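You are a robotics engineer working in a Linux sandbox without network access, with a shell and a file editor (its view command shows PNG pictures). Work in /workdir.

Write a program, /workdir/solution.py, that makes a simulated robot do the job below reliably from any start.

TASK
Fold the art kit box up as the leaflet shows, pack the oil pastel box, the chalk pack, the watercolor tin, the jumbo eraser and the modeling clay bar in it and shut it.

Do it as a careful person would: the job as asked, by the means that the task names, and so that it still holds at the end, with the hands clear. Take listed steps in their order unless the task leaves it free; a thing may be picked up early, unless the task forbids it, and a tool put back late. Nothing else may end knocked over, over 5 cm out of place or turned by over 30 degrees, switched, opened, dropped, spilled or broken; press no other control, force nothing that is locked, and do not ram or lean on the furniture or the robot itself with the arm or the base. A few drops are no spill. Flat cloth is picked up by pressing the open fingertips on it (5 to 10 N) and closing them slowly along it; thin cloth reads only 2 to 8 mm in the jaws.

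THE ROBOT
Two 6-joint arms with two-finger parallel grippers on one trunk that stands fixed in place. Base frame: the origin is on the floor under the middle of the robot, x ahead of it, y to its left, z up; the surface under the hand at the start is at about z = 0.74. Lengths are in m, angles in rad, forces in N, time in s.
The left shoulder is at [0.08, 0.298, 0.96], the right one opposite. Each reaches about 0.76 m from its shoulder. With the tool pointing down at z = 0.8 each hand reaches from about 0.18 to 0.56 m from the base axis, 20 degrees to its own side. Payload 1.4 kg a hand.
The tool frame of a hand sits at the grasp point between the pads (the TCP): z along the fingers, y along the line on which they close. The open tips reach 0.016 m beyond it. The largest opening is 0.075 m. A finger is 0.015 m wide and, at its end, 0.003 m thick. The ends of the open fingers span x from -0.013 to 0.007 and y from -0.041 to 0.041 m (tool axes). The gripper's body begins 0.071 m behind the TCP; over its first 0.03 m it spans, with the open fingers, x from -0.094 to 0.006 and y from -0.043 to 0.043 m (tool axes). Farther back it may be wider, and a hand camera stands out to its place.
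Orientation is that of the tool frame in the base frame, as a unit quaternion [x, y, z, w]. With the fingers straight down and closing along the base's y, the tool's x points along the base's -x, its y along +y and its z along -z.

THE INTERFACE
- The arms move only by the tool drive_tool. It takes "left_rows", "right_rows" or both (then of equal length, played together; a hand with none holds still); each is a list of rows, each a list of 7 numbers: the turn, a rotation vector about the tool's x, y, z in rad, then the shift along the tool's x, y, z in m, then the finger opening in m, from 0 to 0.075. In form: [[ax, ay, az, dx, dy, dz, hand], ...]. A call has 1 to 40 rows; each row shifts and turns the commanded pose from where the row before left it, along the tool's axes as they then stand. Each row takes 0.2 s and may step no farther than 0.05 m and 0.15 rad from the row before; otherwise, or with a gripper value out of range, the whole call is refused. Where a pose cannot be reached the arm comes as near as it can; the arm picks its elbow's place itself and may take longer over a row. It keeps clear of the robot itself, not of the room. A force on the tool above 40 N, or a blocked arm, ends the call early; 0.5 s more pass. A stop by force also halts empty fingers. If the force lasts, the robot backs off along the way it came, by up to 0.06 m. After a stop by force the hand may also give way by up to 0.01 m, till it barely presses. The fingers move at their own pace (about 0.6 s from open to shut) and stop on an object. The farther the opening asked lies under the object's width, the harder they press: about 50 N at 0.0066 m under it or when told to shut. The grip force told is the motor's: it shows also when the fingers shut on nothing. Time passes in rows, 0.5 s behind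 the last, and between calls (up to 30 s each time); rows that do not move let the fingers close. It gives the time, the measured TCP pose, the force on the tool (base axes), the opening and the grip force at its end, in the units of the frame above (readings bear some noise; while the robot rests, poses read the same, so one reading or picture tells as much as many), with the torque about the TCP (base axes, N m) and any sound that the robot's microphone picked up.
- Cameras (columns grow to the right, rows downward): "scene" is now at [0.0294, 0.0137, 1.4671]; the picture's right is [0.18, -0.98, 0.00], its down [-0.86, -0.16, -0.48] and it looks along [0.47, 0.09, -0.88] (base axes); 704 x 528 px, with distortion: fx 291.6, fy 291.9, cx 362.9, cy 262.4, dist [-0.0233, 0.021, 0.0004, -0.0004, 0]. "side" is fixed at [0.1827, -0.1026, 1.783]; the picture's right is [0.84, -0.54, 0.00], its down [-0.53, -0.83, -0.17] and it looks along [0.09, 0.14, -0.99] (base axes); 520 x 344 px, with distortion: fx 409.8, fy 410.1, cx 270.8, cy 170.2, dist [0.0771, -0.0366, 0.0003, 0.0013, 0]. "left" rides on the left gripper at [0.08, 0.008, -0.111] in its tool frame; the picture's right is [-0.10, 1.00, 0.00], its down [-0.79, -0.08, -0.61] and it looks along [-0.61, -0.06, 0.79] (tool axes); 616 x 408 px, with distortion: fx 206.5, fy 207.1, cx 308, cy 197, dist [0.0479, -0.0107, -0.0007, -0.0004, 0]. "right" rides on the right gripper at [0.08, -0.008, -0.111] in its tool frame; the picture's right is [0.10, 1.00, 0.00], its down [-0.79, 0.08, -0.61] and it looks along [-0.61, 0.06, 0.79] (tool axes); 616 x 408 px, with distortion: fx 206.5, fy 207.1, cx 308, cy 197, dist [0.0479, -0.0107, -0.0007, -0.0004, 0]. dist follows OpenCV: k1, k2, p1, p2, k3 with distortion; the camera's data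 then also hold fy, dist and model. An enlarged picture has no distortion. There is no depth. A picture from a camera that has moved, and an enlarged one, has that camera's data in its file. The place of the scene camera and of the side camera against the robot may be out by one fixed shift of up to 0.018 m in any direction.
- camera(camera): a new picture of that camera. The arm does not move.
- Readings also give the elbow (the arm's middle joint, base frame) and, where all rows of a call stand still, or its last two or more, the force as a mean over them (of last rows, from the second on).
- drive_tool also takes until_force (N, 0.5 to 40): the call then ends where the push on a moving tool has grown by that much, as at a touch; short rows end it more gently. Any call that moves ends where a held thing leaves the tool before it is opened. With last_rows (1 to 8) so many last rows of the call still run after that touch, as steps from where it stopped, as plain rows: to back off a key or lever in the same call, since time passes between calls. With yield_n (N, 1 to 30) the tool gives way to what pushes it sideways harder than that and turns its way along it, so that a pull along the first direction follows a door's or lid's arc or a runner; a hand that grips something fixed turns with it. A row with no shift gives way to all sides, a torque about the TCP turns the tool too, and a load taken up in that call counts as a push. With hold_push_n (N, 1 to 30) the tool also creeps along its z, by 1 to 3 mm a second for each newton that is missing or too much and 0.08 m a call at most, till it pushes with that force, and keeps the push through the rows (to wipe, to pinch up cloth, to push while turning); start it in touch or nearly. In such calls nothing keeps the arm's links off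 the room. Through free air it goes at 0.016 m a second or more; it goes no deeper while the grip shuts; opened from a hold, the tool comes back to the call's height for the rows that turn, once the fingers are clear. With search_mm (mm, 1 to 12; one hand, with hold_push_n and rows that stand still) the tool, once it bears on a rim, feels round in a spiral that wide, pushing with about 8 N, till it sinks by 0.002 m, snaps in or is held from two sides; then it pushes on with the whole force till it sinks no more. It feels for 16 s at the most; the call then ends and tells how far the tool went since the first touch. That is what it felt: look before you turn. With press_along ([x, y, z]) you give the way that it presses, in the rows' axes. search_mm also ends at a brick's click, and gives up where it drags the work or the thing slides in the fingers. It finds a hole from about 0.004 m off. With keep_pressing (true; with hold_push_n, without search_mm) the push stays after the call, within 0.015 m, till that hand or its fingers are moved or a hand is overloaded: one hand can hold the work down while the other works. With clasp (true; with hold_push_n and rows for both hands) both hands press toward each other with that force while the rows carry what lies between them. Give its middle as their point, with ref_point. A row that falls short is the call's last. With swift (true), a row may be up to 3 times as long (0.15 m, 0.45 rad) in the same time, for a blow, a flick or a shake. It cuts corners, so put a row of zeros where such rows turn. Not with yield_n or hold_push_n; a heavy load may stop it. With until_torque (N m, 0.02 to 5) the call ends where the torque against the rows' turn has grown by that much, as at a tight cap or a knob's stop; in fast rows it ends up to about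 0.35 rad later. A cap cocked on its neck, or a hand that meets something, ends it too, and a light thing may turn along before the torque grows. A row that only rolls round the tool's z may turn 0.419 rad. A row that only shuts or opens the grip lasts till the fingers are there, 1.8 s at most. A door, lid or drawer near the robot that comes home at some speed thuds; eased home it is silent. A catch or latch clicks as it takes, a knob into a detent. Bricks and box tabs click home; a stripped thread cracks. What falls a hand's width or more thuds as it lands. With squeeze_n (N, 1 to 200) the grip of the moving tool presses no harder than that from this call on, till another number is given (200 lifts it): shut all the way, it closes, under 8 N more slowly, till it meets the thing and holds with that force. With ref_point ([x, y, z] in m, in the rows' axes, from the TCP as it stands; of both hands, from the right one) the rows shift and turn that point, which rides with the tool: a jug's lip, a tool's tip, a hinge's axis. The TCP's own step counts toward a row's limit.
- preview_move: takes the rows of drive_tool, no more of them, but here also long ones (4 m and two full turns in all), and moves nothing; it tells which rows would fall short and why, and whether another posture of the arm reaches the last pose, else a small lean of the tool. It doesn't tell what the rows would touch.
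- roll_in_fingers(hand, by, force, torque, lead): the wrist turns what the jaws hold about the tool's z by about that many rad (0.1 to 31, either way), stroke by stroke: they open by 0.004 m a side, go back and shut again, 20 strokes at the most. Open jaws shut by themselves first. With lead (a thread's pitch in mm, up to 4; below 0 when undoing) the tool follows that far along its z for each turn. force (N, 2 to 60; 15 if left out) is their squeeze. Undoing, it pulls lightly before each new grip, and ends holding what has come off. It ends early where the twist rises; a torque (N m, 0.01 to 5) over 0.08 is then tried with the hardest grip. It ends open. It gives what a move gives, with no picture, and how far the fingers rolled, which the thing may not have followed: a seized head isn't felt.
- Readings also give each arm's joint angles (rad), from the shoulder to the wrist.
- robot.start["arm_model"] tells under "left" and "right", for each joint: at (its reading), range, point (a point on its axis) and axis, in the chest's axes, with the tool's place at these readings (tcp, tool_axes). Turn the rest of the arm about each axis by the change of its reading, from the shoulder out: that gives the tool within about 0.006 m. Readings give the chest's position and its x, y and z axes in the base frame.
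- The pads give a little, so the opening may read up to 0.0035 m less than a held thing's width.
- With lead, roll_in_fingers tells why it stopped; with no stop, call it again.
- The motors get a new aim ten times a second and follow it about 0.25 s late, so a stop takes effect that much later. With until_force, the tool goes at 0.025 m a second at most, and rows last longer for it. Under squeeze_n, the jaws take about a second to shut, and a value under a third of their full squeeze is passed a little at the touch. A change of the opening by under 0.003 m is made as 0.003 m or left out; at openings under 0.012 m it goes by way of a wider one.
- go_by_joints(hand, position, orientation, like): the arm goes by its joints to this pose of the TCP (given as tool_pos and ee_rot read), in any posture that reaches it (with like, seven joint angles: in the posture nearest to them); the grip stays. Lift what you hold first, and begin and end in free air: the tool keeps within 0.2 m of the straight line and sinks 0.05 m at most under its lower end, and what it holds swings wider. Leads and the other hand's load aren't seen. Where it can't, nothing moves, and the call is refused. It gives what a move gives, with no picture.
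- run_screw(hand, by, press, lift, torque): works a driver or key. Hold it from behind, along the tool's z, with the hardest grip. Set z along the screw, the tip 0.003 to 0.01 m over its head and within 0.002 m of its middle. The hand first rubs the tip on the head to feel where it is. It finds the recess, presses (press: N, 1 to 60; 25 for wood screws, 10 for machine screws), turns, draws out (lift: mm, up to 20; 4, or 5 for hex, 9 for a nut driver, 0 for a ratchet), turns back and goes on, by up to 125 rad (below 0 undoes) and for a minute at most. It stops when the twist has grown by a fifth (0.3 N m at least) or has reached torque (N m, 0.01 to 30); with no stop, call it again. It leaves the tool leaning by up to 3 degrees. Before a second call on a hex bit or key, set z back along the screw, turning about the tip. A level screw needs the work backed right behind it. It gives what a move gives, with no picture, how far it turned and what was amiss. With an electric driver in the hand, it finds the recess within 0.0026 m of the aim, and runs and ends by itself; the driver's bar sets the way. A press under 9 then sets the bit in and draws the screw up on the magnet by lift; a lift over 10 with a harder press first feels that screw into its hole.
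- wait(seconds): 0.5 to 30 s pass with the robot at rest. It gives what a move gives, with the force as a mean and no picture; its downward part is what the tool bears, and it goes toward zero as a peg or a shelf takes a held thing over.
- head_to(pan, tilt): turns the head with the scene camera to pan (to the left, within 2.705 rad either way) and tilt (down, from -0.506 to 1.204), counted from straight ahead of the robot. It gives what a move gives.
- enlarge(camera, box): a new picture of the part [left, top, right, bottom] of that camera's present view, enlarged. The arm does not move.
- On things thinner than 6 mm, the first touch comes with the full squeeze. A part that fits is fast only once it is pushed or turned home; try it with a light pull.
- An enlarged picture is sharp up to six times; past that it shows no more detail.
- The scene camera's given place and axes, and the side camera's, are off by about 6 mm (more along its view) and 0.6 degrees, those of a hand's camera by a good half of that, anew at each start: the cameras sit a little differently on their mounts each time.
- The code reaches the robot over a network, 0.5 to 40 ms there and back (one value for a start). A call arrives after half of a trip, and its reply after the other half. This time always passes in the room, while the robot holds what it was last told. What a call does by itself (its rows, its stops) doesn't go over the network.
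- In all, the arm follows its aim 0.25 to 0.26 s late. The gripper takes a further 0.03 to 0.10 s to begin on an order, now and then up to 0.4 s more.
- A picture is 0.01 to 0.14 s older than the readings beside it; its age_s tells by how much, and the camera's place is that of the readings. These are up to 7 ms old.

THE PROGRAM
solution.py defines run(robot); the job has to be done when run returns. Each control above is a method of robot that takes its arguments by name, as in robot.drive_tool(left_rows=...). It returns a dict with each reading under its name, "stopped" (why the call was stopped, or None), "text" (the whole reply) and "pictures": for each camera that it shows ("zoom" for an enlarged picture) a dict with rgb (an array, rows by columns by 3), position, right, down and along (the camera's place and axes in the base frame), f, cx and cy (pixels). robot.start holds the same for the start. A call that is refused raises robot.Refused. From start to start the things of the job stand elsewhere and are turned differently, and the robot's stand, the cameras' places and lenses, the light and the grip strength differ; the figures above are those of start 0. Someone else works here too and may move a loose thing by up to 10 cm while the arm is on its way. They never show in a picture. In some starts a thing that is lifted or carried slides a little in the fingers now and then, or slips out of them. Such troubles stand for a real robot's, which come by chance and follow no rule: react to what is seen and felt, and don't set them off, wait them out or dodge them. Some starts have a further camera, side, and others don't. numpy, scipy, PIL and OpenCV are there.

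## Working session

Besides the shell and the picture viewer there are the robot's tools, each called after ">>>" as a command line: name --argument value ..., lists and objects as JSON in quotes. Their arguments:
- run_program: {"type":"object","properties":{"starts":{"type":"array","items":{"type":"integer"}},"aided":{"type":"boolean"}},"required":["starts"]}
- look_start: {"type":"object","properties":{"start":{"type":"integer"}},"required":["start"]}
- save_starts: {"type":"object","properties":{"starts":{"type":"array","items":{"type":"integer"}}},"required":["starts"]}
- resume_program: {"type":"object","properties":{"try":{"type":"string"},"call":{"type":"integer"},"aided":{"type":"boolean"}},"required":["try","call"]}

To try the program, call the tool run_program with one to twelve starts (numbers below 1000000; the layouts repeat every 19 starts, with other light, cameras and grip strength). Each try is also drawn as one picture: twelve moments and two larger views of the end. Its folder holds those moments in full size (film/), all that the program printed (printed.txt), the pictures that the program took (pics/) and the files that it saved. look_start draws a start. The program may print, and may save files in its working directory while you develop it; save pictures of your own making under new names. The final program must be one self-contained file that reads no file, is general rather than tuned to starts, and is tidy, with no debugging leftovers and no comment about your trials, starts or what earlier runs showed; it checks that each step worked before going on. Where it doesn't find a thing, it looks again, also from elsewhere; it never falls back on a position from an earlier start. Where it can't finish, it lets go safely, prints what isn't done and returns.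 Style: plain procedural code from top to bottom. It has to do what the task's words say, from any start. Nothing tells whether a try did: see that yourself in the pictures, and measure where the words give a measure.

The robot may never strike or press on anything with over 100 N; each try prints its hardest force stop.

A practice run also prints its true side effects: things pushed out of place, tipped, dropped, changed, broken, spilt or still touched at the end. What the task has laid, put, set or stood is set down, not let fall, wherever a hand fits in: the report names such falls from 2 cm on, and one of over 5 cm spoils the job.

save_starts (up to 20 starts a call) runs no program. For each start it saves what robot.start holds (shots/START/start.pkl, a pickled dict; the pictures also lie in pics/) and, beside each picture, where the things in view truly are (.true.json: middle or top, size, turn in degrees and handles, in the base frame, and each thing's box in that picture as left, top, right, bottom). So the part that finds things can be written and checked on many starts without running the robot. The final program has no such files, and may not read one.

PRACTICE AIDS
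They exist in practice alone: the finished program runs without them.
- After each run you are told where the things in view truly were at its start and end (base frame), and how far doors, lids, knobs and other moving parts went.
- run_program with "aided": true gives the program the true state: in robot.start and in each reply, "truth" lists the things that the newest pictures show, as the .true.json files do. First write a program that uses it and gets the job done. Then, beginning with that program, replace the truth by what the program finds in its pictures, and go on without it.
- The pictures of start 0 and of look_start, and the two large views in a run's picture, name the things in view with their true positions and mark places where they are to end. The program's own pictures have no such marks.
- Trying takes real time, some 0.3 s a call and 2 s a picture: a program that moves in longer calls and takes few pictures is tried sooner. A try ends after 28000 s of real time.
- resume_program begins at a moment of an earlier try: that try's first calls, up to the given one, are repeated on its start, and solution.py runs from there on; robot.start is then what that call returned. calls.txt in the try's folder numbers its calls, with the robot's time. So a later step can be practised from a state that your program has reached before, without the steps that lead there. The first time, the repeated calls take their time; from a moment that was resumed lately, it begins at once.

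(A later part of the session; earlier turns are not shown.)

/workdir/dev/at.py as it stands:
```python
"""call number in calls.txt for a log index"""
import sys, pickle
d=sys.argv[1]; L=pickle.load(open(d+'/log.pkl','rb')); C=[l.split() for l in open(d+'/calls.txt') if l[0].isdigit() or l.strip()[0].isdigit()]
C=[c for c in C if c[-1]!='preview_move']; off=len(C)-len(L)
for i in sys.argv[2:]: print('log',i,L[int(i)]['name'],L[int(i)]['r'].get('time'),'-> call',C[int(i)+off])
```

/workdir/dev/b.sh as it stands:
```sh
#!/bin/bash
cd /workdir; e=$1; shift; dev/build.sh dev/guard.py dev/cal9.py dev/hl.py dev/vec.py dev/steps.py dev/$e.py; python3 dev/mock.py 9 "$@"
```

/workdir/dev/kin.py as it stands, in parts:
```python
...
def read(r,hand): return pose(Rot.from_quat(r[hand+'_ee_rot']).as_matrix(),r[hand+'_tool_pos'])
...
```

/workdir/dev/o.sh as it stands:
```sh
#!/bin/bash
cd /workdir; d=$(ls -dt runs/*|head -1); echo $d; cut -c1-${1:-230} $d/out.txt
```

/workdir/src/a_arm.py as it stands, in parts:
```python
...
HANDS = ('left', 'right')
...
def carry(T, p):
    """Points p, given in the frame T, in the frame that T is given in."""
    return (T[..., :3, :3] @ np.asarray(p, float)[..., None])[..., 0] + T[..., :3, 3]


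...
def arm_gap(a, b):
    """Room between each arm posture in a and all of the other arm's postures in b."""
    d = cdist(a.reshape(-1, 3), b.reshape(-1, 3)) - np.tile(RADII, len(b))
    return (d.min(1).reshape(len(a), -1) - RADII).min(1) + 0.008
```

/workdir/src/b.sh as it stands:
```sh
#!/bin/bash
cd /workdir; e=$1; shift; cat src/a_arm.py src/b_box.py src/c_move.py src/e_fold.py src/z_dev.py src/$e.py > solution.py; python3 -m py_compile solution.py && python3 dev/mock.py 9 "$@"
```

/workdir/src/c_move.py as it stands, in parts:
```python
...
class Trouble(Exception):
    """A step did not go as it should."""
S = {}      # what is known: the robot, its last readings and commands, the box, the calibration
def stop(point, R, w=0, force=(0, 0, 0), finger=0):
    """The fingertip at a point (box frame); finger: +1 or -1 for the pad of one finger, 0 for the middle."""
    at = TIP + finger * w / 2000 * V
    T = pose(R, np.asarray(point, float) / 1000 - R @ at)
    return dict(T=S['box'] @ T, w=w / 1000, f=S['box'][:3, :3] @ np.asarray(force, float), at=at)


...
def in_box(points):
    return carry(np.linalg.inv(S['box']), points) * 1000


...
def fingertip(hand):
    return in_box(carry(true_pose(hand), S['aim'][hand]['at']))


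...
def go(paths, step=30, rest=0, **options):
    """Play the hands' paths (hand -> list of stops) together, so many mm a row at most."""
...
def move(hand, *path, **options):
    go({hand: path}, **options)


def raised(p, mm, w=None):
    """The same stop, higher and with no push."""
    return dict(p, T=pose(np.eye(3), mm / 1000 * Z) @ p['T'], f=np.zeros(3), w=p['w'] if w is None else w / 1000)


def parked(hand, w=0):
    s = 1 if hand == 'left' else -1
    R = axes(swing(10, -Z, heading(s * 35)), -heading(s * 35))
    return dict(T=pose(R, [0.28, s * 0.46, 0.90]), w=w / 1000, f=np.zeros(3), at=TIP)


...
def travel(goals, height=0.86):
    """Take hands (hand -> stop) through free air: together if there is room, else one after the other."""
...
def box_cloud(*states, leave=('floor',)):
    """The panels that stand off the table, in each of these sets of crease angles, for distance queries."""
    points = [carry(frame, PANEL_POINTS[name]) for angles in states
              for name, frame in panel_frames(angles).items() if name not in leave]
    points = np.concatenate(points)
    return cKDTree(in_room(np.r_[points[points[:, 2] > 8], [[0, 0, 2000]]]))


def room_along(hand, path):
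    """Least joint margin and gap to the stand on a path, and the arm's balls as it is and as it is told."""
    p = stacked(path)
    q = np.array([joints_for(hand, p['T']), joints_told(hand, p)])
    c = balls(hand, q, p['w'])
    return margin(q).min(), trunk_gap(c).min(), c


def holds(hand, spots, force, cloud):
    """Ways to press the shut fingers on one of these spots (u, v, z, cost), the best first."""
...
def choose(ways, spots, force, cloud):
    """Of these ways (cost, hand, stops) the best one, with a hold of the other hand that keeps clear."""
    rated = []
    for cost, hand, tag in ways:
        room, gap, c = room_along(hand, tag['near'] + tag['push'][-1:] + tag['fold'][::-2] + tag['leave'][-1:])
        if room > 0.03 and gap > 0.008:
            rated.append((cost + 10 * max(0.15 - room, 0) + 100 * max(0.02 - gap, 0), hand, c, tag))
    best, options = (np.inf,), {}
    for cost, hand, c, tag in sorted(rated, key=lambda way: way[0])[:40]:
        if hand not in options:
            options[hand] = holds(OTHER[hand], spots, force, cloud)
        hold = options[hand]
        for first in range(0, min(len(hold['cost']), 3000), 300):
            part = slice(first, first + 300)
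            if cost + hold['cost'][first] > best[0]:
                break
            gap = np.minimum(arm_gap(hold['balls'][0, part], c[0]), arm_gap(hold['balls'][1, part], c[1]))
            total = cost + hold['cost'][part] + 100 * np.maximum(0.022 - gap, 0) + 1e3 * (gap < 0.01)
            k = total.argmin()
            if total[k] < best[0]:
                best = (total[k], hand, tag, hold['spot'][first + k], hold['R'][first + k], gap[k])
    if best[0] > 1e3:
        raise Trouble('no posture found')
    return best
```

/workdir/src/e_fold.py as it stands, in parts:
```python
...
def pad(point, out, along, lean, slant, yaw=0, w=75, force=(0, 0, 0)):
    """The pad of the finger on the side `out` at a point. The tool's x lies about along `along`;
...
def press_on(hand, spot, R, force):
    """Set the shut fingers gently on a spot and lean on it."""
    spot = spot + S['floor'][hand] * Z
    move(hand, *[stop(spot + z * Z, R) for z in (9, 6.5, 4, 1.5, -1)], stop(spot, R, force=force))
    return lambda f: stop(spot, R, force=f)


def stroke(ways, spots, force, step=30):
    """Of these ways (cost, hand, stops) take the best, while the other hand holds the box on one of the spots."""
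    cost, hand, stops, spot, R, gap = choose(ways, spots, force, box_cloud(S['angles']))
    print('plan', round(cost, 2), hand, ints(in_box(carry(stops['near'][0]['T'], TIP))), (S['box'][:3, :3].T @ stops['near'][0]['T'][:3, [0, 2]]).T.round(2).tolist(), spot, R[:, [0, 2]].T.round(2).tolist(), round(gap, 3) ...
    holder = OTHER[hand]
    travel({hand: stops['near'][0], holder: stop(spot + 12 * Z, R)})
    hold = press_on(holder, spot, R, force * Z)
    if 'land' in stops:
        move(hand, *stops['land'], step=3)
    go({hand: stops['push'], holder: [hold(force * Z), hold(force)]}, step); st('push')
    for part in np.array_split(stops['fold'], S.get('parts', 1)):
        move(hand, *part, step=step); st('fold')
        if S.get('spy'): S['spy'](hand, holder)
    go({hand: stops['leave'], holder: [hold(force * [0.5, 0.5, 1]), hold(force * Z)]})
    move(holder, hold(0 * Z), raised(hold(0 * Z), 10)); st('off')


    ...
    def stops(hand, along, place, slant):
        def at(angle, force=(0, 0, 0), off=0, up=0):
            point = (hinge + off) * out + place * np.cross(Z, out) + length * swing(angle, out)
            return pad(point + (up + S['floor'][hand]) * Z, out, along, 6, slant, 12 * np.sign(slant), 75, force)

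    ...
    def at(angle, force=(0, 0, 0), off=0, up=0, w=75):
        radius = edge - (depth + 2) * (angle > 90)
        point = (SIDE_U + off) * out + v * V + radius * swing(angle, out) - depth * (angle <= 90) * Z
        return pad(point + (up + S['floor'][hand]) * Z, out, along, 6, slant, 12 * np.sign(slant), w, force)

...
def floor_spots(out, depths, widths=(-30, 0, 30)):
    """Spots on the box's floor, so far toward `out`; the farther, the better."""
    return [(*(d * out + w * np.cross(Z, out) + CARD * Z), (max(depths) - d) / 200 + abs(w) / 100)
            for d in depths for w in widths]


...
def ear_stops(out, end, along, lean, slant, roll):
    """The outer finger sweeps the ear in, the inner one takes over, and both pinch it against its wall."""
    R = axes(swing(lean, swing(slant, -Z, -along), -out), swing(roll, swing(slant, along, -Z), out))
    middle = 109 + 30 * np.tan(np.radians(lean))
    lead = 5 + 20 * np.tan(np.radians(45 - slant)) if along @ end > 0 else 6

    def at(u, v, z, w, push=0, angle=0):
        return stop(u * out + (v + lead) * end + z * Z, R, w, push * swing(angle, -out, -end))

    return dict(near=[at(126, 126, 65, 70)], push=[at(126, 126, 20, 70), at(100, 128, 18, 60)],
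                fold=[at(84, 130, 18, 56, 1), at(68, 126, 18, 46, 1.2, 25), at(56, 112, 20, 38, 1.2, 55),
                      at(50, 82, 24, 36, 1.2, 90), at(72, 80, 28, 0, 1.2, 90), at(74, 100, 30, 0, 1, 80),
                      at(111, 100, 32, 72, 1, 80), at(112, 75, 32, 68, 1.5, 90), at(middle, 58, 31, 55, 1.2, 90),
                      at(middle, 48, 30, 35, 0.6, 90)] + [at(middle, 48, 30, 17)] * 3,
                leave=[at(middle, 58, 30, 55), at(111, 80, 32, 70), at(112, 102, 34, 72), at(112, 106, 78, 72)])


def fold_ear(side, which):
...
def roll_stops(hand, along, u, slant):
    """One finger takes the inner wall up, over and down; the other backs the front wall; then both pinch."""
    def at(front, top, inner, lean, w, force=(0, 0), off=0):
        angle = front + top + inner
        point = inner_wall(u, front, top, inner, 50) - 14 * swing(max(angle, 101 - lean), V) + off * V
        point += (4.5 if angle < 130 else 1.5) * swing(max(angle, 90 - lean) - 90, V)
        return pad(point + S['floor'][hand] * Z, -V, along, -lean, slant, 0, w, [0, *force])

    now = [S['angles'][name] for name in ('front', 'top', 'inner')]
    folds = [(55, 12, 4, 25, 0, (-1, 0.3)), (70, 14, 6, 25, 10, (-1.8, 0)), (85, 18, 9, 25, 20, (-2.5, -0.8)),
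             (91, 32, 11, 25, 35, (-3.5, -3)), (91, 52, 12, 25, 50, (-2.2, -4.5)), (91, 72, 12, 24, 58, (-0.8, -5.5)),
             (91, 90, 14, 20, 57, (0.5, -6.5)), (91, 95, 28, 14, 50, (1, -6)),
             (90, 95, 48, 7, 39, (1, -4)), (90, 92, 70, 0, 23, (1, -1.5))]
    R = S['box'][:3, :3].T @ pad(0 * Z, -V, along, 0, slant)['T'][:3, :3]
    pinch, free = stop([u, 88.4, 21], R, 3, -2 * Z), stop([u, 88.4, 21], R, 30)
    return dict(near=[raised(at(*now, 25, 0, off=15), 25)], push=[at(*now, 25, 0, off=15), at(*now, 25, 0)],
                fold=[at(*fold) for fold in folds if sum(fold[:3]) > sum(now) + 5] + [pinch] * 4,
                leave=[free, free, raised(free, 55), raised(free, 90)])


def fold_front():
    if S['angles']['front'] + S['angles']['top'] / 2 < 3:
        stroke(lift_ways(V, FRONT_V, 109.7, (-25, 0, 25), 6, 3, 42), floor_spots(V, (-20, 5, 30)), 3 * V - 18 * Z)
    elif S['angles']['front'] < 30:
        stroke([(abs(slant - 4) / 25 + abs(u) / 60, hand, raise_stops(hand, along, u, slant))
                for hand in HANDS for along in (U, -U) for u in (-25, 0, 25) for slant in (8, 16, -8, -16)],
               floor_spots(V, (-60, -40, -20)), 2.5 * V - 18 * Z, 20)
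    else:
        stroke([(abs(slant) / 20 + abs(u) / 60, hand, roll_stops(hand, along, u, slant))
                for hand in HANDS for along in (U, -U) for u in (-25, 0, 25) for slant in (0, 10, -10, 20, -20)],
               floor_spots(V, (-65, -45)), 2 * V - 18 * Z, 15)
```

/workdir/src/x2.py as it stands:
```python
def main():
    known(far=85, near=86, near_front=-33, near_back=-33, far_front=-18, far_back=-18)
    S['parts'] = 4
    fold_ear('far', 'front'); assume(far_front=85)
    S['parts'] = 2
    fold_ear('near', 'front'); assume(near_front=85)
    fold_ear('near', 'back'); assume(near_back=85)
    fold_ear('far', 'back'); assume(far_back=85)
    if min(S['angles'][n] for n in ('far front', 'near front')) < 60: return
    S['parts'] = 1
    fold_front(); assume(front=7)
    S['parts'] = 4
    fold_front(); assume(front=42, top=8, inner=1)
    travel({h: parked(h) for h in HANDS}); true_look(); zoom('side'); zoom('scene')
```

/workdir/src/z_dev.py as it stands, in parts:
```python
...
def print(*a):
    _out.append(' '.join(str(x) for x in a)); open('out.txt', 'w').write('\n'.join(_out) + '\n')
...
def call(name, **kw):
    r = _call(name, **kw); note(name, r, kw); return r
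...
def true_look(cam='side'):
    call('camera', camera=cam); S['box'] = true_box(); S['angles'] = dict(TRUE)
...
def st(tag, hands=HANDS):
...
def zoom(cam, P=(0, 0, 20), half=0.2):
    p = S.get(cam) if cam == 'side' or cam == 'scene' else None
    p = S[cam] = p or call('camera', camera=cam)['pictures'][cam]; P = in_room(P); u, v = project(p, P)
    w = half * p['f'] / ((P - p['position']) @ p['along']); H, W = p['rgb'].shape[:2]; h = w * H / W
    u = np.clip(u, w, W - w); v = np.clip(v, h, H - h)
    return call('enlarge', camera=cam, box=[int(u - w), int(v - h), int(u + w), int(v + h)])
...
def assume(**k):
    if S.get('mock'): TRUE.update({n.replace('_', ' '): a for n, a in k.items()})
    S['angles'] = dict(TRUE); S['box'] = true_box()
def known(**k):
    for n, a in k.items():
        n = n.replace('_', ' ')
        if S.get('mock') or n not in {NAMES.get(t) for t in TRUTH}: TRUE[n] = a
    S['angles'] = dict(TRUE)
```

```bash
cd /workdir && dev/o.sh 200
```

```text
runs/058_start9
plan 1.97 left [126 135 65] [[0.0, 0.82, -0.57], [0.14, -0.57, -0.81]] [  0. -10.   3.] [[-0.03, -0.81, -0.58], [-0.32, 0.56, -0.77]] 0.025
8 push |l [101 139 14] e[1 3 -4] F[-0 -0 0] w60 |r [-1 -10 6] e[-1 0 6] F[0 0 -12] w0 |box [-0 0 1] -9 0 far=85 near=86 far_front=-13 near_front=-33 far_back=-18 near_back=-33
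9 fold |l [50 88 23] e[0 -3 -1] F[-0 -1 1] w35 |r [-1 -10 6] e[-1 0 6] F[0 0 -12] w0 |box [-0 0 1] -9 0 far=82 far_front=96
10 fold |l [107 103 32] e[-4 -6 0] F[-0 0 1] w72 |r [-1 -10 6] e[-1 0 6] F[0 0 -12] w0 |box [-0 0 1] -9 0 far=83 far_front=50
11 fold |l [103 53 30] e[-2 -4 -0] F[0 -0 -0] w35 |r [-1 -10 6] e[-1 0 6] F[0 0 -12] w0 |box [-0 0 1] -9 0 
12 fold |l [106 54 32] e[1 -3 2] F[0 -0 -1] w17 |r [-1 -10 6] e[-1 0 6] F[0 0 -12] w0 |box [-0 0 1] -9 0 far=91
14 off |l [112 118 74] e[-0 3 -4] F[-0 -0 1] w70 |r [-3 -10 8] e[-3 -0 -2] F[0 -0 0] w0 |box [-0 0 1] -9 0 far=84 far_front=45
plan 0.73 left [-126 138 65] [[-0.0, 0.91, -0.42], [0.14, -0.42, -0.9]] [  0. -10.   3.] [[-0.5, -0.87, 0.0], [-0.12, 0.07, -0.99]] 0.036
18 push |l [-104 143 17] e[-4 3 -1] F[0 -0 -1] w60 |r [0 -10 2] e[0 -0 2] F[-0 0 -12] w0 |box [-0 0 1] -9 0 near_front=-19
19 fold |l [-108 105 34] e[3 -7 2] F[-0 0 1] w72 |r [0 -10 2] e[0 -0 2] F[-0 0 -12] w0 |box [-0 0 1] -9 0 near=82 near_front=49
20 fold |l [-114 59 29] e[-1 -1 -1] F[-0 0 1] w17 |r [0 -10 2] e[0 -0 2] F[-0 0 -12] w0 |box [-0 0 1] -9 0 
22 off |l [-111 118 77] e[1 -0 -1] F[0 0 -0] w72 |r [-2 -12 6] e[-2 -2 -4] F[0 0 1] w0 |box [-0 0 1] -9 0 near_front=45
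plan 1.5 right [-126 -138 65] [[-0.0, -0.91, -0.42], [-0.0, 0.42, -0.91]] [ 0. 10.  3.] [[-0.93, 0.3, -0.21], [0.14, -0.24, -0.96]] 0.035
26 push |l [1 9 5] e[1 -1 2] F[0 -0 -13] w0 |r [-108 -143 15] e[-8 -3 -3] F[1 0 1] w60 |box [-0 0 1] -9 0 near_back=-20
27 fold |l [1 9 5] e[1 -1 2] F[0 -0 -13] w0 |r [-106 -107 35] e[5 5 3] F[-0 0 -1] w72 |box [-0 0 1] -9 0 near=77 near_back=49
28 fold |l [1 9 5] e[1 -1 2] F[0 0 -13] w0 |r [-109 -60 29] e[-0 0 -1] F[0 0 -1] w17 |box [-0 0 1] -9 0 near=86
30 off |l [-1 12 11] e[-1 2 -2] F[1 -1 -2] w0 |r [-111 -119 80] e[1 -0 2] F[0 0 -1] w70 |box [-0 0 1] -9 0 near_back=46
plan 1.08 right [126 -132 65] [[0.0, 1.0, 0.09], [-0.14, 0.09, -0.99]] [ 0. 10.  3.] [[0.51, 0.86, -0.07], [0.07, -0.12, -0.99]] 0.024
34 push |l [-0 7 5] e[-0 -3 2] F[0 0 -13] w0 |r [101 -136 16] e[1 -2 -2] F[-0 0 -0] w60 |box [-0 0 1] -9 0 far_back=-13
35 fold |l [-0 7 5] e[-0 -3 2] F[1 0 -14] w0 |r [108 -103 31] e[-3 3 -1] F[0 0 1] w71 |box [-0 0 1] -8 0 far=76 far_back=48
36 fold |l [-0 7 5] e[-0 -3 2] F[1 0 -13] w0 |r [112 -51 30] e[-1 3 0] F[0 -0 -1] w17 |box [-0 0 1] -8 0 far=79
38 off |l [-4 13 6] e[-4 3 -7] F[0 -0 0] w0 |r [110 -112 78] e[-2 -0 -0] F[0 0 -0] w72 |box [-0 0 1] -8 0 
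box 0.394 -0.121 -8 far=79 near=86 far_front=45 near_front=45 far_back=48 near_back=46
```

```bash
cd /workdir && python3 - <<'EOT'
s=open('/workdir/src/e_fold.py').read()
s=s.replace("""                      at(50, 82, 24, 36, 1.2, 90), at(72, 80, 28, 0, 1.2, 90), at(74, 100, 30, 0, 1, 80),
                      at(111, 100, 32, 72, 1, 80), at(112, 75, 32, 68, 1.5, 90), at(middle, 58, 31, 55, 1.2, 90),
""","""                      at(50, 82, 24, 38, 1.2, 90), at(54, 112, 24, 42), at(62, 140, 24, 50), at(118, 140, 26, 66),
                      at(116, 116, 28, 70, 1, 60), at(113, 92, 32, 72, 1.5, 80),
                      at(112, 75, 32, 68, 1.5, 90), at(middle, 58, 31, 55, 1.2, 90),
""")
open('/workdir/src/e_fold.py','w').write(s)
EOT
bash src/b.sh x2 runs/057_start9 13 | tail -1
```

```text
mock ok 62 calls 138 s
```

>>> resume_program --try "runs/057_start9" --call 144 --aided true

```text
start 9: the program ran to its end; ended at 285 s after 66 calls; force stops 0; side effects: art box is still touched; picture: runs/059_start9/film.png
truly, at the start (base frame, m): art kit box middle [0.394, -0.123, 0.741], turned 172.0 degrees; oil pastel box middle [0.494, 0.243, 0.754], turned -76.0 degrees; art kit box inside top [0.394, -0.125, 0.743], turned 172.0 degrees; chalk pack middle [0.416, 0.239, 0.755], turned -80.0 degrees; watercolor tin middle [0.347, 0.213, 0.753], turned -76.0 degrees; jumbo eraser middle [0.281, 0.212, 0.754], turned -80.0 degrees; modeling clay bar middle [0.227, 0.188, 0.755], turned -76.0 degrees; art kit box right side middle [0.257, -0.105, 0.741], turned to 0.0 degrees (shut 90.0, open 0.0); art kit box right front ear middle [0.273, 0.012, 0.741], turned to -0.0 degrees (shut 90.0, open 0.0); art kit box front wall middle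 [0.41, -0.006, 0.741], turned to -0.0 degrees (shut 90.0, open 0.0); art kit box wall top middle [0.414, 0.024, 0.741], turned to -0.0 degrees (shut 90.0, open 0.0); supplies mat middle [0.366, 0.223, 0.742], turned -78.0 degrees; art kit box right back ear middle [0.242, -0.221, 0.741], turned to 0.0 degrees (shut 90.0, open 0.0); art kit box inner wall middle [0.418, 0.053, 0.741], turned to -0.0 degrees (shut 90.0, open 0.0); art kit box back wall middle [0.378, -0.24, 0.741], turned to -0.0 degrees (shut 90.0, open 0.0); art kit box left front ear middle [0.546, -0.025, 0.741], turned to -0.0 degrees (shut 90.0, open 0.0)
truly, at the end (base frame, m): art kit box middle [0.394, -0.121, 0.741], turned 172.0 degrees; oil pastel box middle [0.494, 0.243, 0.754], turned -76.0 degrees; art kit box inside top [0.394, -0.123, 0.743], turned 172.0 degrees; chalk pack middle [0.416, 0.239, 0.755], turned -80.0 degrees; watercolor tin middle [0.347, 0.213, 0.753], turned -76.0 degrees; modeling clay bar middle [0.227, 0.188, 0.755], turned -76.0 degrees; art kit box left back ear middle [0.497, -0.255, 0.767], turned to -14.1 degrees (shut 90.0, open 0.0); art kit box left lid wing middle [0.486, -0.372, 0.742], turned to 0.0 degrees (shut 90.0, open 0.0); art kit box back wall middle [0.377, -0.238, 0.741], turned to 0.0 degrees (shut 90.0, open 0.0); art kit box right side middle [0.281, -0.104, 0.768], turned to 83.3 degrees (shut 90.0, open 0.0); art kit box front wall middle [0.412, -0.004, 0.742], turned to 0.0 degrees (shut 90.0, open 0.0); art kit box right front ear middle [0.323, -0.017, 0.771], turned to 81.8 degrees (shut 90.0, open 0.0); art kit box left side middle [0.507, -0.138, 0.768], turned to 84.7 degrees (shut 90.0, open 0.0); art kit box left front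 ear middle [0.492, -0.044, 0.771], turned to 84.3 degrees (shut 90.0, open 0.0); art kit box right back ear middle [0.296, -0.199, 0.771], turned to 83.7 degrees (shut 90.0, open 0.0); art kit box lid middle [0.36, -0.35, 0.741], turned to -0.0 degrees (shut 90.0, open 0.0)
truly, parts that move: art kit box right side turns from 90 (shut) to 0 (open) degrees: 0 at the start, 0 to 86.9 on the way, 83.3 at the end; art kit box right front ear turns from 90 (shut) to 0 (open) degrees: -0 at the start, -33.3 to 157.5 on the way, 81.8 at the end; art kit box front wall turns from 90 (shut) to 0 (open) degrees: -0 at the start, -0 to -0 on the way, 0 at the end; art kit box wall top turns from 90 (shut) to 0 (open) degrees: -0 at the start, -0 to -0 on the way, 0 at the end; art kit box right back ear turns from 90 (shut) to 0 (open) degrees: 0 at the start, -33.3 to 160.4 on the way, 83.7 at the end; art kit box inner wall turns from 90 (shut) to 0 (open) degrees: -0 at the start, -0 to -0 on the way, -0 at the end; art kit box back wall turns from 90 (shut) to 0 (open) degrees: -0 at the start, -0 to -0 on the way, 0 at the end; art kit box left front ear turns from 90 (shut) to 0 (open) degrees: -0 at the start, -18.5 to 165.4 on the way, 84.3 at the end
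```

```bash
cd /workdir && dev/o.sh 200 | grep -v push
```

```text
runs/059_start9
plan 1.97 left [126 135 65] [[0.0, 0.82, -0.57], [0.14, -0.57, -0.81]] [  0. -10.   3.] [[-0.03, -0.81, -0.58], [-0.32, 0.56, -0.77]] 0.025
9 fold |l [50 86 25] e[0 -4 1] F[-0 -1 0] w38 |r [-1 -10 6] e[-1 0 6] F[-0 0 -12] w0 |box [-0 0 1] -9 0 far=81 far_front=97
10 fold |l [114 122 28] e[-2 -3 -0] F[-0 -0 0] w70 |r [-1 -10 6] e[-1 0 6] F[-0 0 -12] w0 |box [-0 0 1] -9 0 far_front=62
11 fold |l [104 59 29] e[-1 2 -1] F[-0 -0 0] w35 |r [-1 -9 6] e[-1 1 6] F[0 0 -12] w0 |box [-0 0 1] -9 0 far=82 far_front=144
12 fold |l [106 58 30] e[1 2 0] F[0 -0 -0] w15 |r [-1 -9 6] e[-1 1 6] F[0 0 -12] w0 |box [-0 0 1] -9 0 far=92 far_front=165
14 off |l [113 117 73] e[1 2 -5] F[0 -0 -0] w72 |r [-3 -10 8] e[-3 0 -1] F[0 -0 1] w0 |box [-0 0 1] -9 0 far=85 far_front=84
plan 0.73 left [-126 138 65] [[-0.0, 0.91, -0.42], [0.14, -0.42, -0.9]] [  0. -10.   3.] [[-0.5, -0.87, 0.0], [-0.12, 0.07, -0.99]] 0.045
19 fold |l [-111 123 31] e[5 -5 3] F[0 -1 -0] w70 |r [-1 -9 2] e[-1 1 2] F[-0 0 -13] w0 |box [-0 0 1] -9 0 near_front=53
20 fold |l [-109 60 33] e[4 -0 3] F[-0 -1 -1] w17 |r [-1 -9 2] e[-1 1 2] F[-0 0 -13] w0 |box [-0 0 1] -9 0 near=83 near_front=158
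22 off |l [-113 119 78] e[-1 1 0] F[0 -0 -1] w70 |r [-3 -10 7] e[-3 -0 -3] F[0 0 0] w0 |box [-0 0 1] -9 0 near=82 near_front=82
plan 1.5 right [-126 -138 65] [[-0.0, -0.91, -0.42], [-0.0, 0.42, -0.91]] [ 0. 10.  3.] [[-0.93, 0.3, -0.21], [0.14, -0.24, -0.96]] 0.035
27 fold |l [2 9 5] e[2 -1 2] F[-0 0 -12] w0 |r [-108 -125 28] e[8 3 0] F[-0 0 1] w70 |box [-0 0 1] -9 0 near=86 near_back=61
28 fold |l [2 9 5] e[2 -1 2] F[-0 0 -12] w0 |r [-108 -61 30] e[1 -0 -0] F[-0 0 0] w17 |box [-0 0 1] -8 0 near_back=160
30 off |l [-5 16 5] e[-5 6 -8] F[0 0 2] w0 |r [-111 -118 79] e[1 -0 1] F[0 0 -1] w72 |box [-0 0 1] -8 0 near=83 near_back=84
plan 1.08 right [126 -135 65] [[0.0, -0.82, -0.57], [-0.14, 0.57, -0.81]] [ 0. 10.  3.] [[-0.68, -0.61, -0.4], [0.35, 0.2, -0.91]] 0.024
TROUBLE 34 no way for the arms: right hand would fall short: row 8, 9 (row 8: the arm would meet the other arm; short by 0.009 m and 0.0 rad; another posture of the arm reaches the last pose)
box 0.394 -0.121 -8 far=85 near=83 far_front=84 near_front=82 far_back=-14 near_back=84
```

```bash
cd /workdir && python3 dev/at.py runs/059_start9 30 && python3 - <<'EOT'
s=open('/workdir/src/c_move.py').read()
s=s.replace("tag['near'] + tag['push'][-1:] + tag['fold'][::-2] + tag['leave'][-1:]","tag['near'] + tag['push'][-1:] + tag['fold'] + tag['leave'][-1:]")
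open('/workdir/src/c_move.py','w').write(s)
open('/workdir/src/x2.py','w').write('''def main():
    known(far=85, near=83, near_front=82, near_back=84, far_front=84, far_back=-18)
    fold_ear('far', 'back'); assume(far_back=85)
    fold_front(); assume(front=7)
    S['parts'] = 4
    fold_front(); assume(front=42, top=8, inner=1)
    travel({h: parked(h) for h in HANDS}); true_look(); zoom('side'); zoom('scene')
''')
EOT
bash src/b.sh x2 runs/059_start9 30
```

```text
log 30 drive_tool 272.6 -> call ['201', '272.6', 's', 'drive_tool']
plan 1.09 right [126 -132 65] [[0.0, 0.97, 0.26], [-0.14, 0.26, -0.96]] [ 0. 10.  3.] [[-0.67, 0.68, -0.3], [0.41, 0.0, -0.91]] 0.023
plan 0.59 left [7 174 16] [[-0.97, -0.21, -0.14], [0.16, -0.07, -0.98]] [ 0. 30.  3.] [[-0.76, 0.64, 0.14], [-0.12, 0.07, -0.99]] 0.025
plan 0.62 left [7 173 15] [[-0.97, -0.21, -0.14], [0.15, -0.04, -0.99]] [  0. -20.   3.] [[-0.94, 0.32, 0.09], [0.0, 0.28, -0.96]] 0.025
call 8 {'ARMS': np.float64(0.007)}
mock ok 34 calls 61 s
```

>>> resume_program --try "runs/059_start9" --call 201 --aided true

```text
start 9: the program ran to its end; ended at 338 s after 60 calls; force stops 0; side effects: none; picture: runs/060_start9/film.png
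truly, at the start (base frame, m): art kit box middle [0.394, -0.123, 0.741], turned 172.0 degrees; oil pastel box middle [0.494, 0.243, 0.754], turned -76.0 degrees; art kit box inside top [0.394, -0.125, 0.743], turned 172.0 degrees; chalk pack middle [0.416, 0.239, 0.755], turned -80.0 degrees; watercolor tin middle [0.347, 0.213, 0.753], turned -76.0 degrees; jumbo eraser middle [0.281, 0.212, 0.754], turned -80.0 degrees; modeling clay bar middle [0.227, 0.188, 0.755], turned -76.0 degrees; art kit box right side middle [0.257, -0.105, 0.741], turned to 0.0 degrees (shut 90.0, open 0.0); art kit box right front ear middle [0.273, 0.012, 0.741], turned to -0.0 degrees (shut 90.0, open 0.0); art kit box front wall middle [0.41, -0.006, 0.741], turned to -0.0 degrees (shut 90.0, open 0.0); art kit box wall top middle [0.414, 0.024, 0.741], turned to -0.0 degrees (shut 90.0, open 0.0); supplies mat middle [0.366, 0.223, 0.742], turned -78.0 degrees; art kit box right back ear middle [0.242, -0.221, 0.741], turned to 0.0 degrees (shut 90.0, open 0.0); art kit box inner wall middle [0.418, 0.053, 0.741], turned to -0.0 degrees (shut 90.0, open 0.0); art kit box back wall middle [0.378, -0.24, 0.741], turned to -0.0 degrees (shut 90.0, open 0.0); art kit box left front ear middle [0.546, -0.025, 0.741], turned to -0.0 degrees (shut 90.0, open 0.0)
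truly, at the end (base frame, m): art kit box middle [0.394, -0.121, 0.741], turned 172.0 degrees; oil pastel box middle [0.494, 0.243, 0.754], turned -76.0 degrees; art kit box inside top [0.394, -0.123, 0.743], turned 172.0 degrees; chalk pack middle [0.416, 0.239, 0.755], turned -80.0 degrees; watercolor tin middle [0.347, 0.213, 0.753], turned -76.0 degrees; jumbo eraser middle [0.281, 0.212, 0.754], turned -80.0 degrees; modeling clay bar middle [0.227, 0.188, 0.755], turned -76.0 degrees; art kit box lid flap middle [0.344, -0.457, 0.742], turned to 0.0 degrees (shut 90.0, open 0.0); art kit box right lid wing middle [0.234, -0.335, 0.742], turned to 0.0 degrees (shut 90.0, open 0.0); art kit box lid middle [0.36, -0.35, 0.742], turned to -0.1 degrees (shut 90.0, open 0.0); art kit box left lid wing middle [0.486, -0.372, 0.742], turned to 0.0 degrees (shut 90.0, open 0.0); art kit box back wall middle [0.377, -0.238, 0.742], turned to 0.1 degrees (shut 90.0, open 0.0); art kit box right back ear middle [0.295, -0.199, 0.772], turned to 83.6 degrees (shut 90.0, open 0.0); supplies mat middle [0.366, 0.223, 0.742], turned -78.0 degrees; art kit box left back ear middle [0.469, -0.224, 0.774], turned to 84.3 degrees (shut 90.0, open 0.0); art kit box right side middle [0.28, -0.104, 0.768], turned to 81.4 degrees (shut 90.0, open 0.0)
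truly, parts that move: art kit box right side turns from 90 (shut) to 0 (open) degrees: 0 at the start, 0 to 86.9 on the way, 81.4 at the end; art kit box right front ear turns from 90 (shut) to 0 (open) degrees: -0 at the start, -33.3 to 157.5 on the way, 123.3 at the end; art kit box front wall turns from 90 (shut) to 0 (open) degrees: -0 at the start, -0 to 93.8 on the way, 44.9 at the end; art kit box wall top turns from 90 (shut) to 0 (open) degrees: -0 at the start, -0.1 to 19.2 on the way, 5.7 at the end; art kit box right back ear turns from 90 (shut) to 0 (open) degrees: 0 at the start, -33.3 to 160.4 on the way, 83.6 at the end; art kit box inner wall turns from 90 (shut) to 0 (open) degrees: -0 at the start, -0 to 13.3 on the way, 1.4 at the end; art kit box back wall turns from 90 (shut) to 0 (open) degrees: -0 at the start, -0 to 0.1 on the way, 0.1 at the end; art kit box left front ear turns from 90 (shut) to 0 (open) degrees: -0 at the start, -18.5 to 165.4 on the way, 84.3 at the end
```

```bash
cd /workdir && dev/o.sh 200
```

```text
runs/060_start9
plan 1.09 right [126 -132 65] [[0.0, 0.97, 0.26], [-0.14, 0.26, -0.96]] [ 0. 10.  3.] [[-0.67, 0.68, -0.3], [0.41, 0.0, -0.91]] 0.023
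7 push |l [-1 7 7] e[-1 -3 4] F[1 0 -13] w0 |r [100 -134 16] e[-0 -0 -2] F[-0 -0 1] w60 |box [0 -0 1] -8 0 far=85 near=83 far_front=84 near_front=82 far_back=-14 near_back=84
8 fold |l [-1 7 7] e[-1 -3 4] F[1 0 -13] w0 |r [115 -54 32] e[1 -0 2] F[-0 1 -2] w17 |box [0 -0 1] -8 0 far=77 far_back=161
10 off |l [-3 12 7] e[-3 2 -6] F[-0 -0 0] w0 |r [109 -113 76] e[-3 -1 -2] F[0 -0 1] w72 |box [0 -0 1] -8 0 far_back=84
plan 0.59 left [7 174 16] [[-0.97, -0.21, -0.14], [0.16, -0.07, -0.98]] [ 0. 30.  3.] [[-0.76, 0.64, 0.14], [-0.12, 0.07, -0.99]] 0.025
15 push |l [-1 201 -1] e[-1 -1 0] F[0 -6 -3] w75 |r [-0 30 3] e[-0 0 3] F[-0 3 -17] w0 |box [0 -0 1] -8 0 
16 fold |l [-0 171 74] e[-0 -2 1] F[0 -6 -2] w75 |r [-0 30 3] e[-0 0 3] F[-0 3 -17] w0 |box [0 -0 1] -8 0 front=31 top=13 inner=12
18 off |l [1 206 38] e[1 2 -1] F[-0 -0 -0] w74 |r [-3 29 6] e[-3 -1 -3] F[0 -0 1] w0 |box [0 -0 1] -8 0 front=9 top=-0 inner=0
plan 0.64 left [7 172 18] [[-0.97, -0.21, -0.14], [0.15, -0.04, -0.99]] [  0. -40.   3.] [[-0.76, 0.63, 0.13], [-0.07, 0.12, -0.99]] 0.028
22 push |l [-1 199 3] e[-1 -1 -0] F[0 -3 0] w75 |r [-2 -41 3] e[-2 -1 4] F[-0 3 -18] w0 |box [0 -0 1] -8 0 
23 fold |l [-0 182 50] e[-0 -0 4] F[0 -5 -2] w75 |r [-2 -41 3] e[-2 -1 4] F[-0 3 -18] w0 |box [0 -0 1] -8 0 front=27 top=8 inner=7
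24 fold |l [-0 145 83] e[-0 -2 3] F[-0 -3 -0] w64 |r [-2 -41 3] e[-2 -1 4] F[-0 3 -18] w0 |box [0 -0 1] -8 0 front=50 top=11 inner=10
25 fold |l [1 91 96] e[1 -7 -0] F[-0 -2 -0] w33 |r [-2 -41 3] e[-2 -1 4] F[-0 3 -18] w0 |box [0 -0 1] -8 0 near=82 far_front=88 near_front=89 front=85 top=7 inner=6
26 fold |l [1 64 91] e[1 -1 1] F[0 -4 -4] w30 |r [-2 -41 3] e[-2 -1 4] F[-0 3 -18] w0 |box [0 -0 1] -8 0 far_front=107 near_front=123 front=94 top=19 inner=13
28 off |l [1 179 87] e[1 -2 -2] F[0 0 -1] w40 |r [-3 -42 8] e[-3 -2 -1] F[0 0 -1] w0 |box [0 -0 1] -8 0 far_front=84 front=45 top=6 inner=1
box 0.394 -0.121 -8 far=77 near=81 far_front=84 near_front=123 far_back=84 near_back=84 front=45 top=6 inner=1
```

```bash
cd /workdir && python3 dev/at.py runs/060_start9 28 && python3 - <<'EOT'
s=open('/workdir/src/e_fold.py').read()
s=s.replace("middle = 109 + 30 * np.tan(np.radians(lean))","middle = 103 + 12 * np.tan(np.radians(lean))")
a=s.index("    folds = [(55, 12"); b=s.index("    R = S['box'][:3, :3].T @ pad(0 * Z")
s=s[:a]+'''    folds = [(55, 12, 4, 25, 0, (-1, 0.3)), (70, 14, 6, 25, 10, (-1.8, 0)), (85, 18, 9, 25, 20, (-2.5, -0.8)),
             (91, 32, 11, 25, 35, (-3, -3)), (90, 50, 12, 25, 50, (-1.3, -4.8)), (88, 68, 12, 24, 58, (0.5, -5.8)),
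             (88, 86, 14, 20, 57, (1.2, -6.5)), (89, 95, 28, 14, 50, (1.5, -6)),
             (90, 95, 48, 7, 39, (1.5, -4)), (90, 92, 70, 0, 23, (1, -1.5))]
'''+s[b:]
open('/workdir/src/e_fold.py','w').write(s)
open('/workdir/src/x2.py','w').write('''def main():
    known(far=77, near=81, near_front=82, near_back=84, far_front=84, far_back=84, front=45, top=6, inner=1)
    S['parts'] = 14
    def spy(hand, holder):
        call('camera', camera='scene'); call('camera', camera=hand); st('  ', ())
        a = S['aim'][hand]
        if np.linalg.norm(fingertip(hand) - in_box(carry(a['T'], a['at']))) > 32 and not S.get('mock'): raise Trouble('jam')
    S['spy'] = spy
    fold_front()
    travel({h: parked(h) for h in HANDS}); true_look(); zoom('side'); zoom('scene')
''')
EOT
bash src/b.sh x2 runs/060_start9 28
```

```text
log 28 drive_tool 333.7 -> call ['254', '333.7', 's', 'drive_tool']
plan 0.82 left [-25 180 93] [[-1.0, 0.0, 0.0], [0.0, -0.42, -0.91]] [  0. -45.   3.] [[-1.0, -0.01, 0.07], [-0.07, 0.12, -0.99]] 0.026
mock ok 56 calls 26 s
```

>>> resume_program --try "runs/060_start9" --call 254 --aided true

```text
start 9: the program ran to its end; ended at 367 s after 76 calls; force stops 0; side effects: none; picture: runs/061_start9/film.png
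truly, at the start (base frame, m): art kit box middle [0.394, -0.123, 0.741], turned 172.0 degrees; oil pastel box middle [0.494, 0.243, 0.754], turned -76.0 degrees; art kit box inside top [0.394, -0.125, 0.743], turned 172.0 degrees; chalk pack middle [0.416, 0.239, 0.755], turned -80.0 degrees; watercolor tin middle [0.347, 0.213, 0.753], turned -76.0 degrees; jumbo eraser middle [0.281, 0.212, 0.754], turned -80.0 degrees; modeling clay bar middle [0.227, 0.188, 0.755], turned -76.0 degrees; art kit box right side middle [0.257, -0.105, 0.741], turned to 0.0 degrees (shut 90.0, open 0.0); art kit box right front ear middle [0.273, 0.012, 0.741], turned to -0.0 degrees (shut 90.0, open 0.0); art kit box front wall middle [0.41, -0.006, 0.741], turned to -0.0 degrees (shut 90.0, open 0.0); art kit box wall top middle [0.414, 0.024, 0.741], turned to -0.0 degrees (shut 90.0, open 0.0); supplies mat middle [0.366, 0.223, 0.742], turned -78.0 degrees; art kit box right back ear middle [0.242, -0.221, 0.741], turned to 0.0 degrees (shut 90.0, open 0.0); art kit box inner wall middle [0.418, 0.053, 0.741], turned to -0.0 degrees (shut 90.0, open 0.0); art kit box back wall middle [0.378, -0.24, 0.741], turned to -0.0 degrees (shut 90.0, open 0.0); art kit box left front ear middle [0.546, -0.025, 0.741], turned to -0.0 degrees (shut 90.0, open 0.0)
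truly, at the end (base frame, m): art kit box middle [0.395, -0.121, 0.741], turned 172.0 degrees; oil pastel box middle [0.494, 0.243, 0.754], turned -76.0 degrees; art kit box inside top [0.394, -0.123, 0.743], turned 172.0 degrees; chalk pack middle [0.416, 0.239, 0.755], turned -80.0 degrees; watercolor tin middle [0.347, 0.213, 0.753], turned -76.0 degrees; jumbo eraser middle [0.281, 0.212, 0.754], turned -80.0 degrees; modeling clay bar middle [0.227, 0.188, 0.755], turned -76.0 degrees; art kit box lid flap middle [0.345, -0.457, 0.742], turned to 0.0 degrees (shut 90.0, open 0.0); art kit box right lid wing middle [0.234, -0.335, 0.742], turned to 0.0 degrees (shut 90.0, open 0.0); art kit box lid middle [0.361, -0.35, 0.742], turned to -0.1 degrees (shut 90.0, open 0.0); art kit box left lid wing middle [0.486, -0.372, 0.742], turned to 0.0 degrees (shut 90.0, open 0.0); art kit box back wall middle [0.377, -0.238, 0.742], turned to 0.1 degrees (shut 90.0, open 0.0); art kit box right back ear middle [0.299, -0.2, 0.769], turned to 83.6 degrees (shut 90.0, open 0.0); supplies mat middle [0.366, 0.223, 0.742], turned -78.0 degrees; art kit box left back ear middle [0.465, -0.224, 0.77], turned to 84.2 degrees (shut 90.0, open 0.0); art kit box right side middle [0.283, -0.105, 0.768], turned to 87.7 degrees (shut 90.0, open 0.0)
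truly, parts that move: art kit box right side turns from 90 (shut) to 0 (open) degrees: 0 at the start, 0 to 87.7 on the way, 87.7 at the end; art kit box right front ear turns from 90 (shut) to 0 (open) degrees: -0 at the start, -0 to 123.3 on the way, 85.5 at the end; art kit box front wall turns from 90 (shut) to 0 (open) degrees: -0 at the start, -0 to 93.9 on the way, 51.4 at the end; art kit box wall top turns from 90 (shut) to 0 (open) degrees: -0 at the start, -0.1 to 56.4 on the way, 30.1 at the end; art kit box right back ear turns from 90 (shut) to 0 (open) degrees: 0 at the start, 0 to 83.7 on the way, 83.6 at the end; art kit box inner wall turns from 90 (shut) to 0 (open) degrees: -0 at the start, -0 to 121.9 on the way, 67.8 at the end; art kit box back wall turns from 90 (shut) to 0 (open) degrees: -0 at the start, -0 to 0.1 on the way, 0.1 at the end; art kit box left front ear turns from 90 (shut) to 0 (open) degrees: -0 at the start, -0 to 108.2 on the way, 90 at the end
```

```bash
cd /workdir && dev/o.sh 200 | sed 's/|r .*|box/|box/' | grep -v '^[0-9]* *$'
```

```text
runs/061_start9
plan 0.82 left [-25 180 93] [[-1.0, 0.0, 0.0], [0.0, -0.42, -0.91]] [  0. -45.   3.] [[-1.0, -0.01, 0.07], [-0.07, 0.12, -0.99]] 0.026
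6 push |l [-26 165 67] e[-1 0 -1] F[0 -0 0] w0 |box [0 -0 1] -8 0 far=77 near=81 far_front=84 near_front=82 far_back=84 near_back=84 front=45 top=6 inner=1
7 fold |l [-26 140 83] e[-1 -2 -1] F[0 -0 1] w0 |box [0 -0 1] -8 0 front=59
10 fold |l [-27 112 94] e[-2 -3 0] F[-0 -1 1] w10 |box [0 -0 1] -8 0 near_front=86 front=75 top=7
13 fold |l [-27 83 97] e[-2 -3 1] F[0 -2 -0] w20 |box [0 -0 1] -8 0 near_front=91 front=91 top=9 inner=4
16 fold |l [-27 63 90] e[-2 -0 3] F[0 -3 -3] w35 |box [0 -0 1] -8 0 near_front=116 front=94 top=20 inner=13
19 fold |l [-26 54 82] e[-1 -2 5] F[0 -1 -5] w50 |box [0 -0 1] -8 0 far_front=108 near_front=120 top=35
22 fold |l [-25 50 70] e[-0 -2 4] F[-0 1 -6] w58 |box [0 -0 1] -8 0 far=79 far_front=106 near_front=102 front=92 top=54
25 fold |l [-26 48 64] e[-1 -3 12] F[1 0 -10] w58 |box [0 -0 1] -8 0 far=81 far_front=108 top=55 inner=23
28 fold |l [-26 47 57] e[-1 -8 20] F[1 1 -12] w51 |box [0 -0 1] -8 0 far=84 top=54 inner=38
31 fold |l [-25 50 54] e[-0 -12 28] F[1 1 -12] w40 |box [0 -0 1] -8 0 top=50 inner=48
34 fold |l [-25 69 37] e[-0 -4 16] F[1 0 -7] w24 |box [0 -0 1] -8 0 far=86 far_front=89 near_front=89 front=88 top=54 inner=92
37 fold |l [-23 88 36] e[2 -1 15] F[0 -1 -7] w8 |box [0 -0 1] -8 0 far=88 front=90 top=56 inner=122
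40 fold |l [-23 88 36] e[2 -1 15] F[0 -1 -7] w8 |box [0 -0 1] -8 0 
43 fold |l [-23 88 36] e[2 -1 15] F[0 -1 -7] w8 |box [0 -0 1] -8 0 
46 fold |l [-23 88 36] e[2 -1 15] F[0 -1 -7] w8 |box [0 -0 1] -8 0 
50 off |l [-26 93 107] e[-1 5 -4] F[-0 0 3] w30 |box [1 0 1] -8 0 far=85 near=88 near_front=86 front=51 top=30 inner=68
box 0.395 -0.121 -8 far=85 near=88 far_front=90 near_front=86 far_back=84 near_back=84 front=51 top=30 inner=68
```

```bash
cd /workdir && python3 - <<'EOT'
s=open('/workdir/src/e_fold.py').read()
s=s.replace('''def stroke(ways, spots, force, step=30):''','''def stroke(ways, spots, force, step=30, finish=None):''')
s=s.replace('''    go({hand: stops['leave'], holder: [hold(force * [0.5, 0.5, 1]), hold(force * Z)]})
    move(holder, hold(0 * Z), raised(hold(0 * Z), 10)); st('off')
''','''    if finish:
        move(holder, hold(force * Z), hold(0 * Z), raised(hold(0 * Z), 10))
        finish(hand, holder)
        move(hand, *stops['leave']); st('off')
    else:
        go({hand: stops['leave'], holder: [hold(force * [0.5, 0.5, 1]), hold(force * Z)]})
        move(holder, hold(0 * Z), raised(hold(0 * Z), 10)); st('off')
''')
s=s.replace('''def fold_front():''','''def seat_tabs(pincher, hand):
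    """While one hand pinches the double wall, the other presses on its top till the tabs click into the floor."""
    spots = [(u, 87.5, 58, abs(abs(u) - 60) / 100) for u in (-95, -75, -55, 55, 75, 95)]
    ways = holds(hand, spots, -24 * Z, box_cloud({}))
    other = room_along(pincher, [S['aim'][pincher]])[2]
    gap = np.minimum(arm_gap(ways['balls'][0], other[0]), arm_gap(ways['balls'][1], other[1]))
    k = np.argmin(ways['cost'] + 100 * np.maximum(0.03 - gap, 0) + np.abs(ways['R'][:, 0, 0]) - 3 * ways['R'][:, 2, 2] ** 2)
    spot, R = ways['spot'][k], ways['R'][k]
    print('plan seat', spot, R[:, [0, 2]].T.round(2).tolist(), round(gap[k], 3))
    travel({hand: stop(spot + 14 * Z, R)}); st('over')
    hold = press_on(hand, spot, R, -8 * Z); st('8')
    for push in (14, 20, 26):
        move(hand, hold(-push * Z), rest=2); st(push)
    move(hand, hold(0 * Z), raised(hold(0 * Z), 25)); st('up')


def fold_front():''')
s=s.replace("""floor_spots(V, (-65, -45)), 2 * V - 18 * Z, 15)""","""floor_spots(V, (-65, -45)), 2 * V - 18 * Z, 15, seat_tabs)""")
open('/workdir/src/e_fold.py','w').write(s)
open('/workdir/src/x2.py','w').write('''def main():
    known(far=77, near=81, near_front=82, near_back=84, far_front=84, far_back=84, front=45, top=6, inner=1)
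    fold_front()
    travel({h: parked(h) for h in HANDS}); true_look(); zoom('side'); zoom('scene')
''')
EOT
bash src/b.sh x2 runs/060_start9 28
```

```text
plan 0.82 left [-25 180 93] [[-1.0, 0.0, 0.0], [0.0, -0.42, -0.91]] [  0. -45.   3.] [[-1.0, -0.01, 0.07], [-0.07, 0.12, -0.99]] 0.026
plan seat [-95.   87.5  58. ] [[0.15, -0.99, 0.06], [0.41, 0.0, -0.91]] 0.002
call 9 {'ARMS': np.float64(-0.054)}
call 10 {'ARMS': np.float64(-0.002)}
call 14 {'ARMS': np.float64(-0.003)}
call 15 {'ARMS': np.float64(-0.003)}
mock ok 22 calls 38 s
```

>>> resume_program --try "runs/060_start9" --call 254 --aided true

```text
start 9: the program ran to its end; ended at 349 s after 14 calls; force stops 0; side effects: art box front is still touched; art box inner is still touched; picture: runs/062_start9/film.png
truly, at the start (base frame, m): art kit box middle [0.394, -0.123, 0.741], turned 172.0 degrees; oil pastel box middle [0.494, 0.243, 0.754], turned -76.0 degrees; art kit box inside top [0.394, -0.125, 0.743], turned 172.0 degrees; chalk pack middle [0.416, 0.239, 0.755], turned -80.0 degrees; watercolor tin middle [0.347, 0.213, 0.753], turned -76.0 degrees; jumbo eraser middle [0.281, 0.212, 0.754], turned -80.0 degrees; modeling clay bar middle [0.227, 0.188, 0.755], turned -76.0 degrees; art kit box right side middle [0.257, -0.105, 0.741], turned to 0.0 degrees (shut 90.0, open 0.0); art kit box right front ear middle [0.273, 0.012, 0.741], turned to -0.0 degrees (shut 90.0, open 0.0); art kit box front wall middle [0.41, -0.006, 0.741], turned to -0.0 degrees (shut 90.0, open 0.0); art kit box wall top middle [0.414, 0.024, 0.741], turned to -0.0 degrees (shut 90.0, open 0.0); supplies mat middle [0.366, 0.223, 0.742], turned -78.0 degrees; art kit box right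 back ear middle [0.242, -0.221, 0.741], turned to 0.0 degrees (shut 90.0, open 0.0); art kit box inner wall middle [0.418, 0.053, 0.741], turned to -0.0 degrees (shut 90.0, open 0.0); art kit box back wall middle [0.378, -0.24, 0.741], turned to -0.0 degrees (shut 90.0, open 0.0); art kit box left front ear middle [0.546, -0.025, 0.741], turned to -0.0 degrees (shut 90.0, open 0.0)
truly, at the end (base frame, m): art kit box middle [0.394, -0.122, 0.742], turned 172.0 degrees; oil pastel box middle [0.494, 0.243, 0.754], turned -76.0 degrees; art kit box inside top [0.394, -0.123, 0.743], turned 172.0 degrees; chalk pack middle [0.416, 0.239, 0.755], turned -80.0 degrees; watercolor tin middle [0.347, 0.213, 0.753], turned -76.0 degrees; jumbo eraser middle [0.281, 0.212, 0.754], turned -80.0 degrees; modeling clay bar middle [0.227, 0.188, 0.755], turned -76.0 degrees; art kit box wall top middle [0.407, -0.034, 0.797], turned to 52.9 degrees (shut 90.0, open 0.0); art kit box inner wall middle [0.407, -0.039, 0.773], turned to 122.4 degrees (shut 90.0, open 0.0); art kit box front wall middle [0.408, -0.031, 0.768], turned to 90.5 degrees (shut 90.0, open 0.0); art kit box right front ear middle [0.325, -0.022, 0.769], turned to 90.0 degrees (shut 90.0, open 0.0); art kit box back wall middle [0.377, -0.239, 0.742], turned to 0.1 degrees (shut 90.0, open 0.0); art kit box left back ear middle [0.464, -0.224, 0.769], turned to 84.3 degrees (shut 90.0, open 0.0); art kit box right back ear middle [0.298, -0.2, 0.769], turned to 83.6 degrees (shut 90.0, open 0.0); art kit box left front ear middle [0.49, -0.047, 0.769], turned to 90.0 degrees (shut 90.0, open 0.0); art kit box left side middle [0.506, -0.138, 0.768], turned to 87.5 degrees (shut 90.0, open 0.0)
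truly, parts that move: art kit box right side turns from 90 (shut) to 0 (open) degrees: 0 at the start, 0 to 81.4 on the way, 81.4 at the end; art kit box right front ear turns from 90 (shut) to 0 (open) degrees: -0 at the start, -0 to 90 on the way, 90 at the end; art kit box front wall turns from 90 (shut) to 0 (open) degrees: -0 at the start, -0 to 90.5 on the way, 90.5 at the end; art kit box wall top turns from 90 (shut) to 0 (open) degrees: -0 at the start, -0 to 53.1 on the way, 52.9 at the end; art kit box right back ear turns from 90 (shut) to 0 (open) degrees: 0 at the start, 0 to 83.6 on the way, 83.6 at the end; art kit box inner wall turns from 90 (shut) to 0 (open) degrees: -0 at the start, -0 to 122.4 on the way, 122.4 at the end; art kit box back wall turns from 90 (shut) to 0 (open) degrees: -0 at the start, -0 to 0.1 on the way, 0.1 at the end; art kit box left front ear turns from 90 (shut) to 0 (open) degrees: -0 at the start, -0 to 90 on the way, 90 at the end
```

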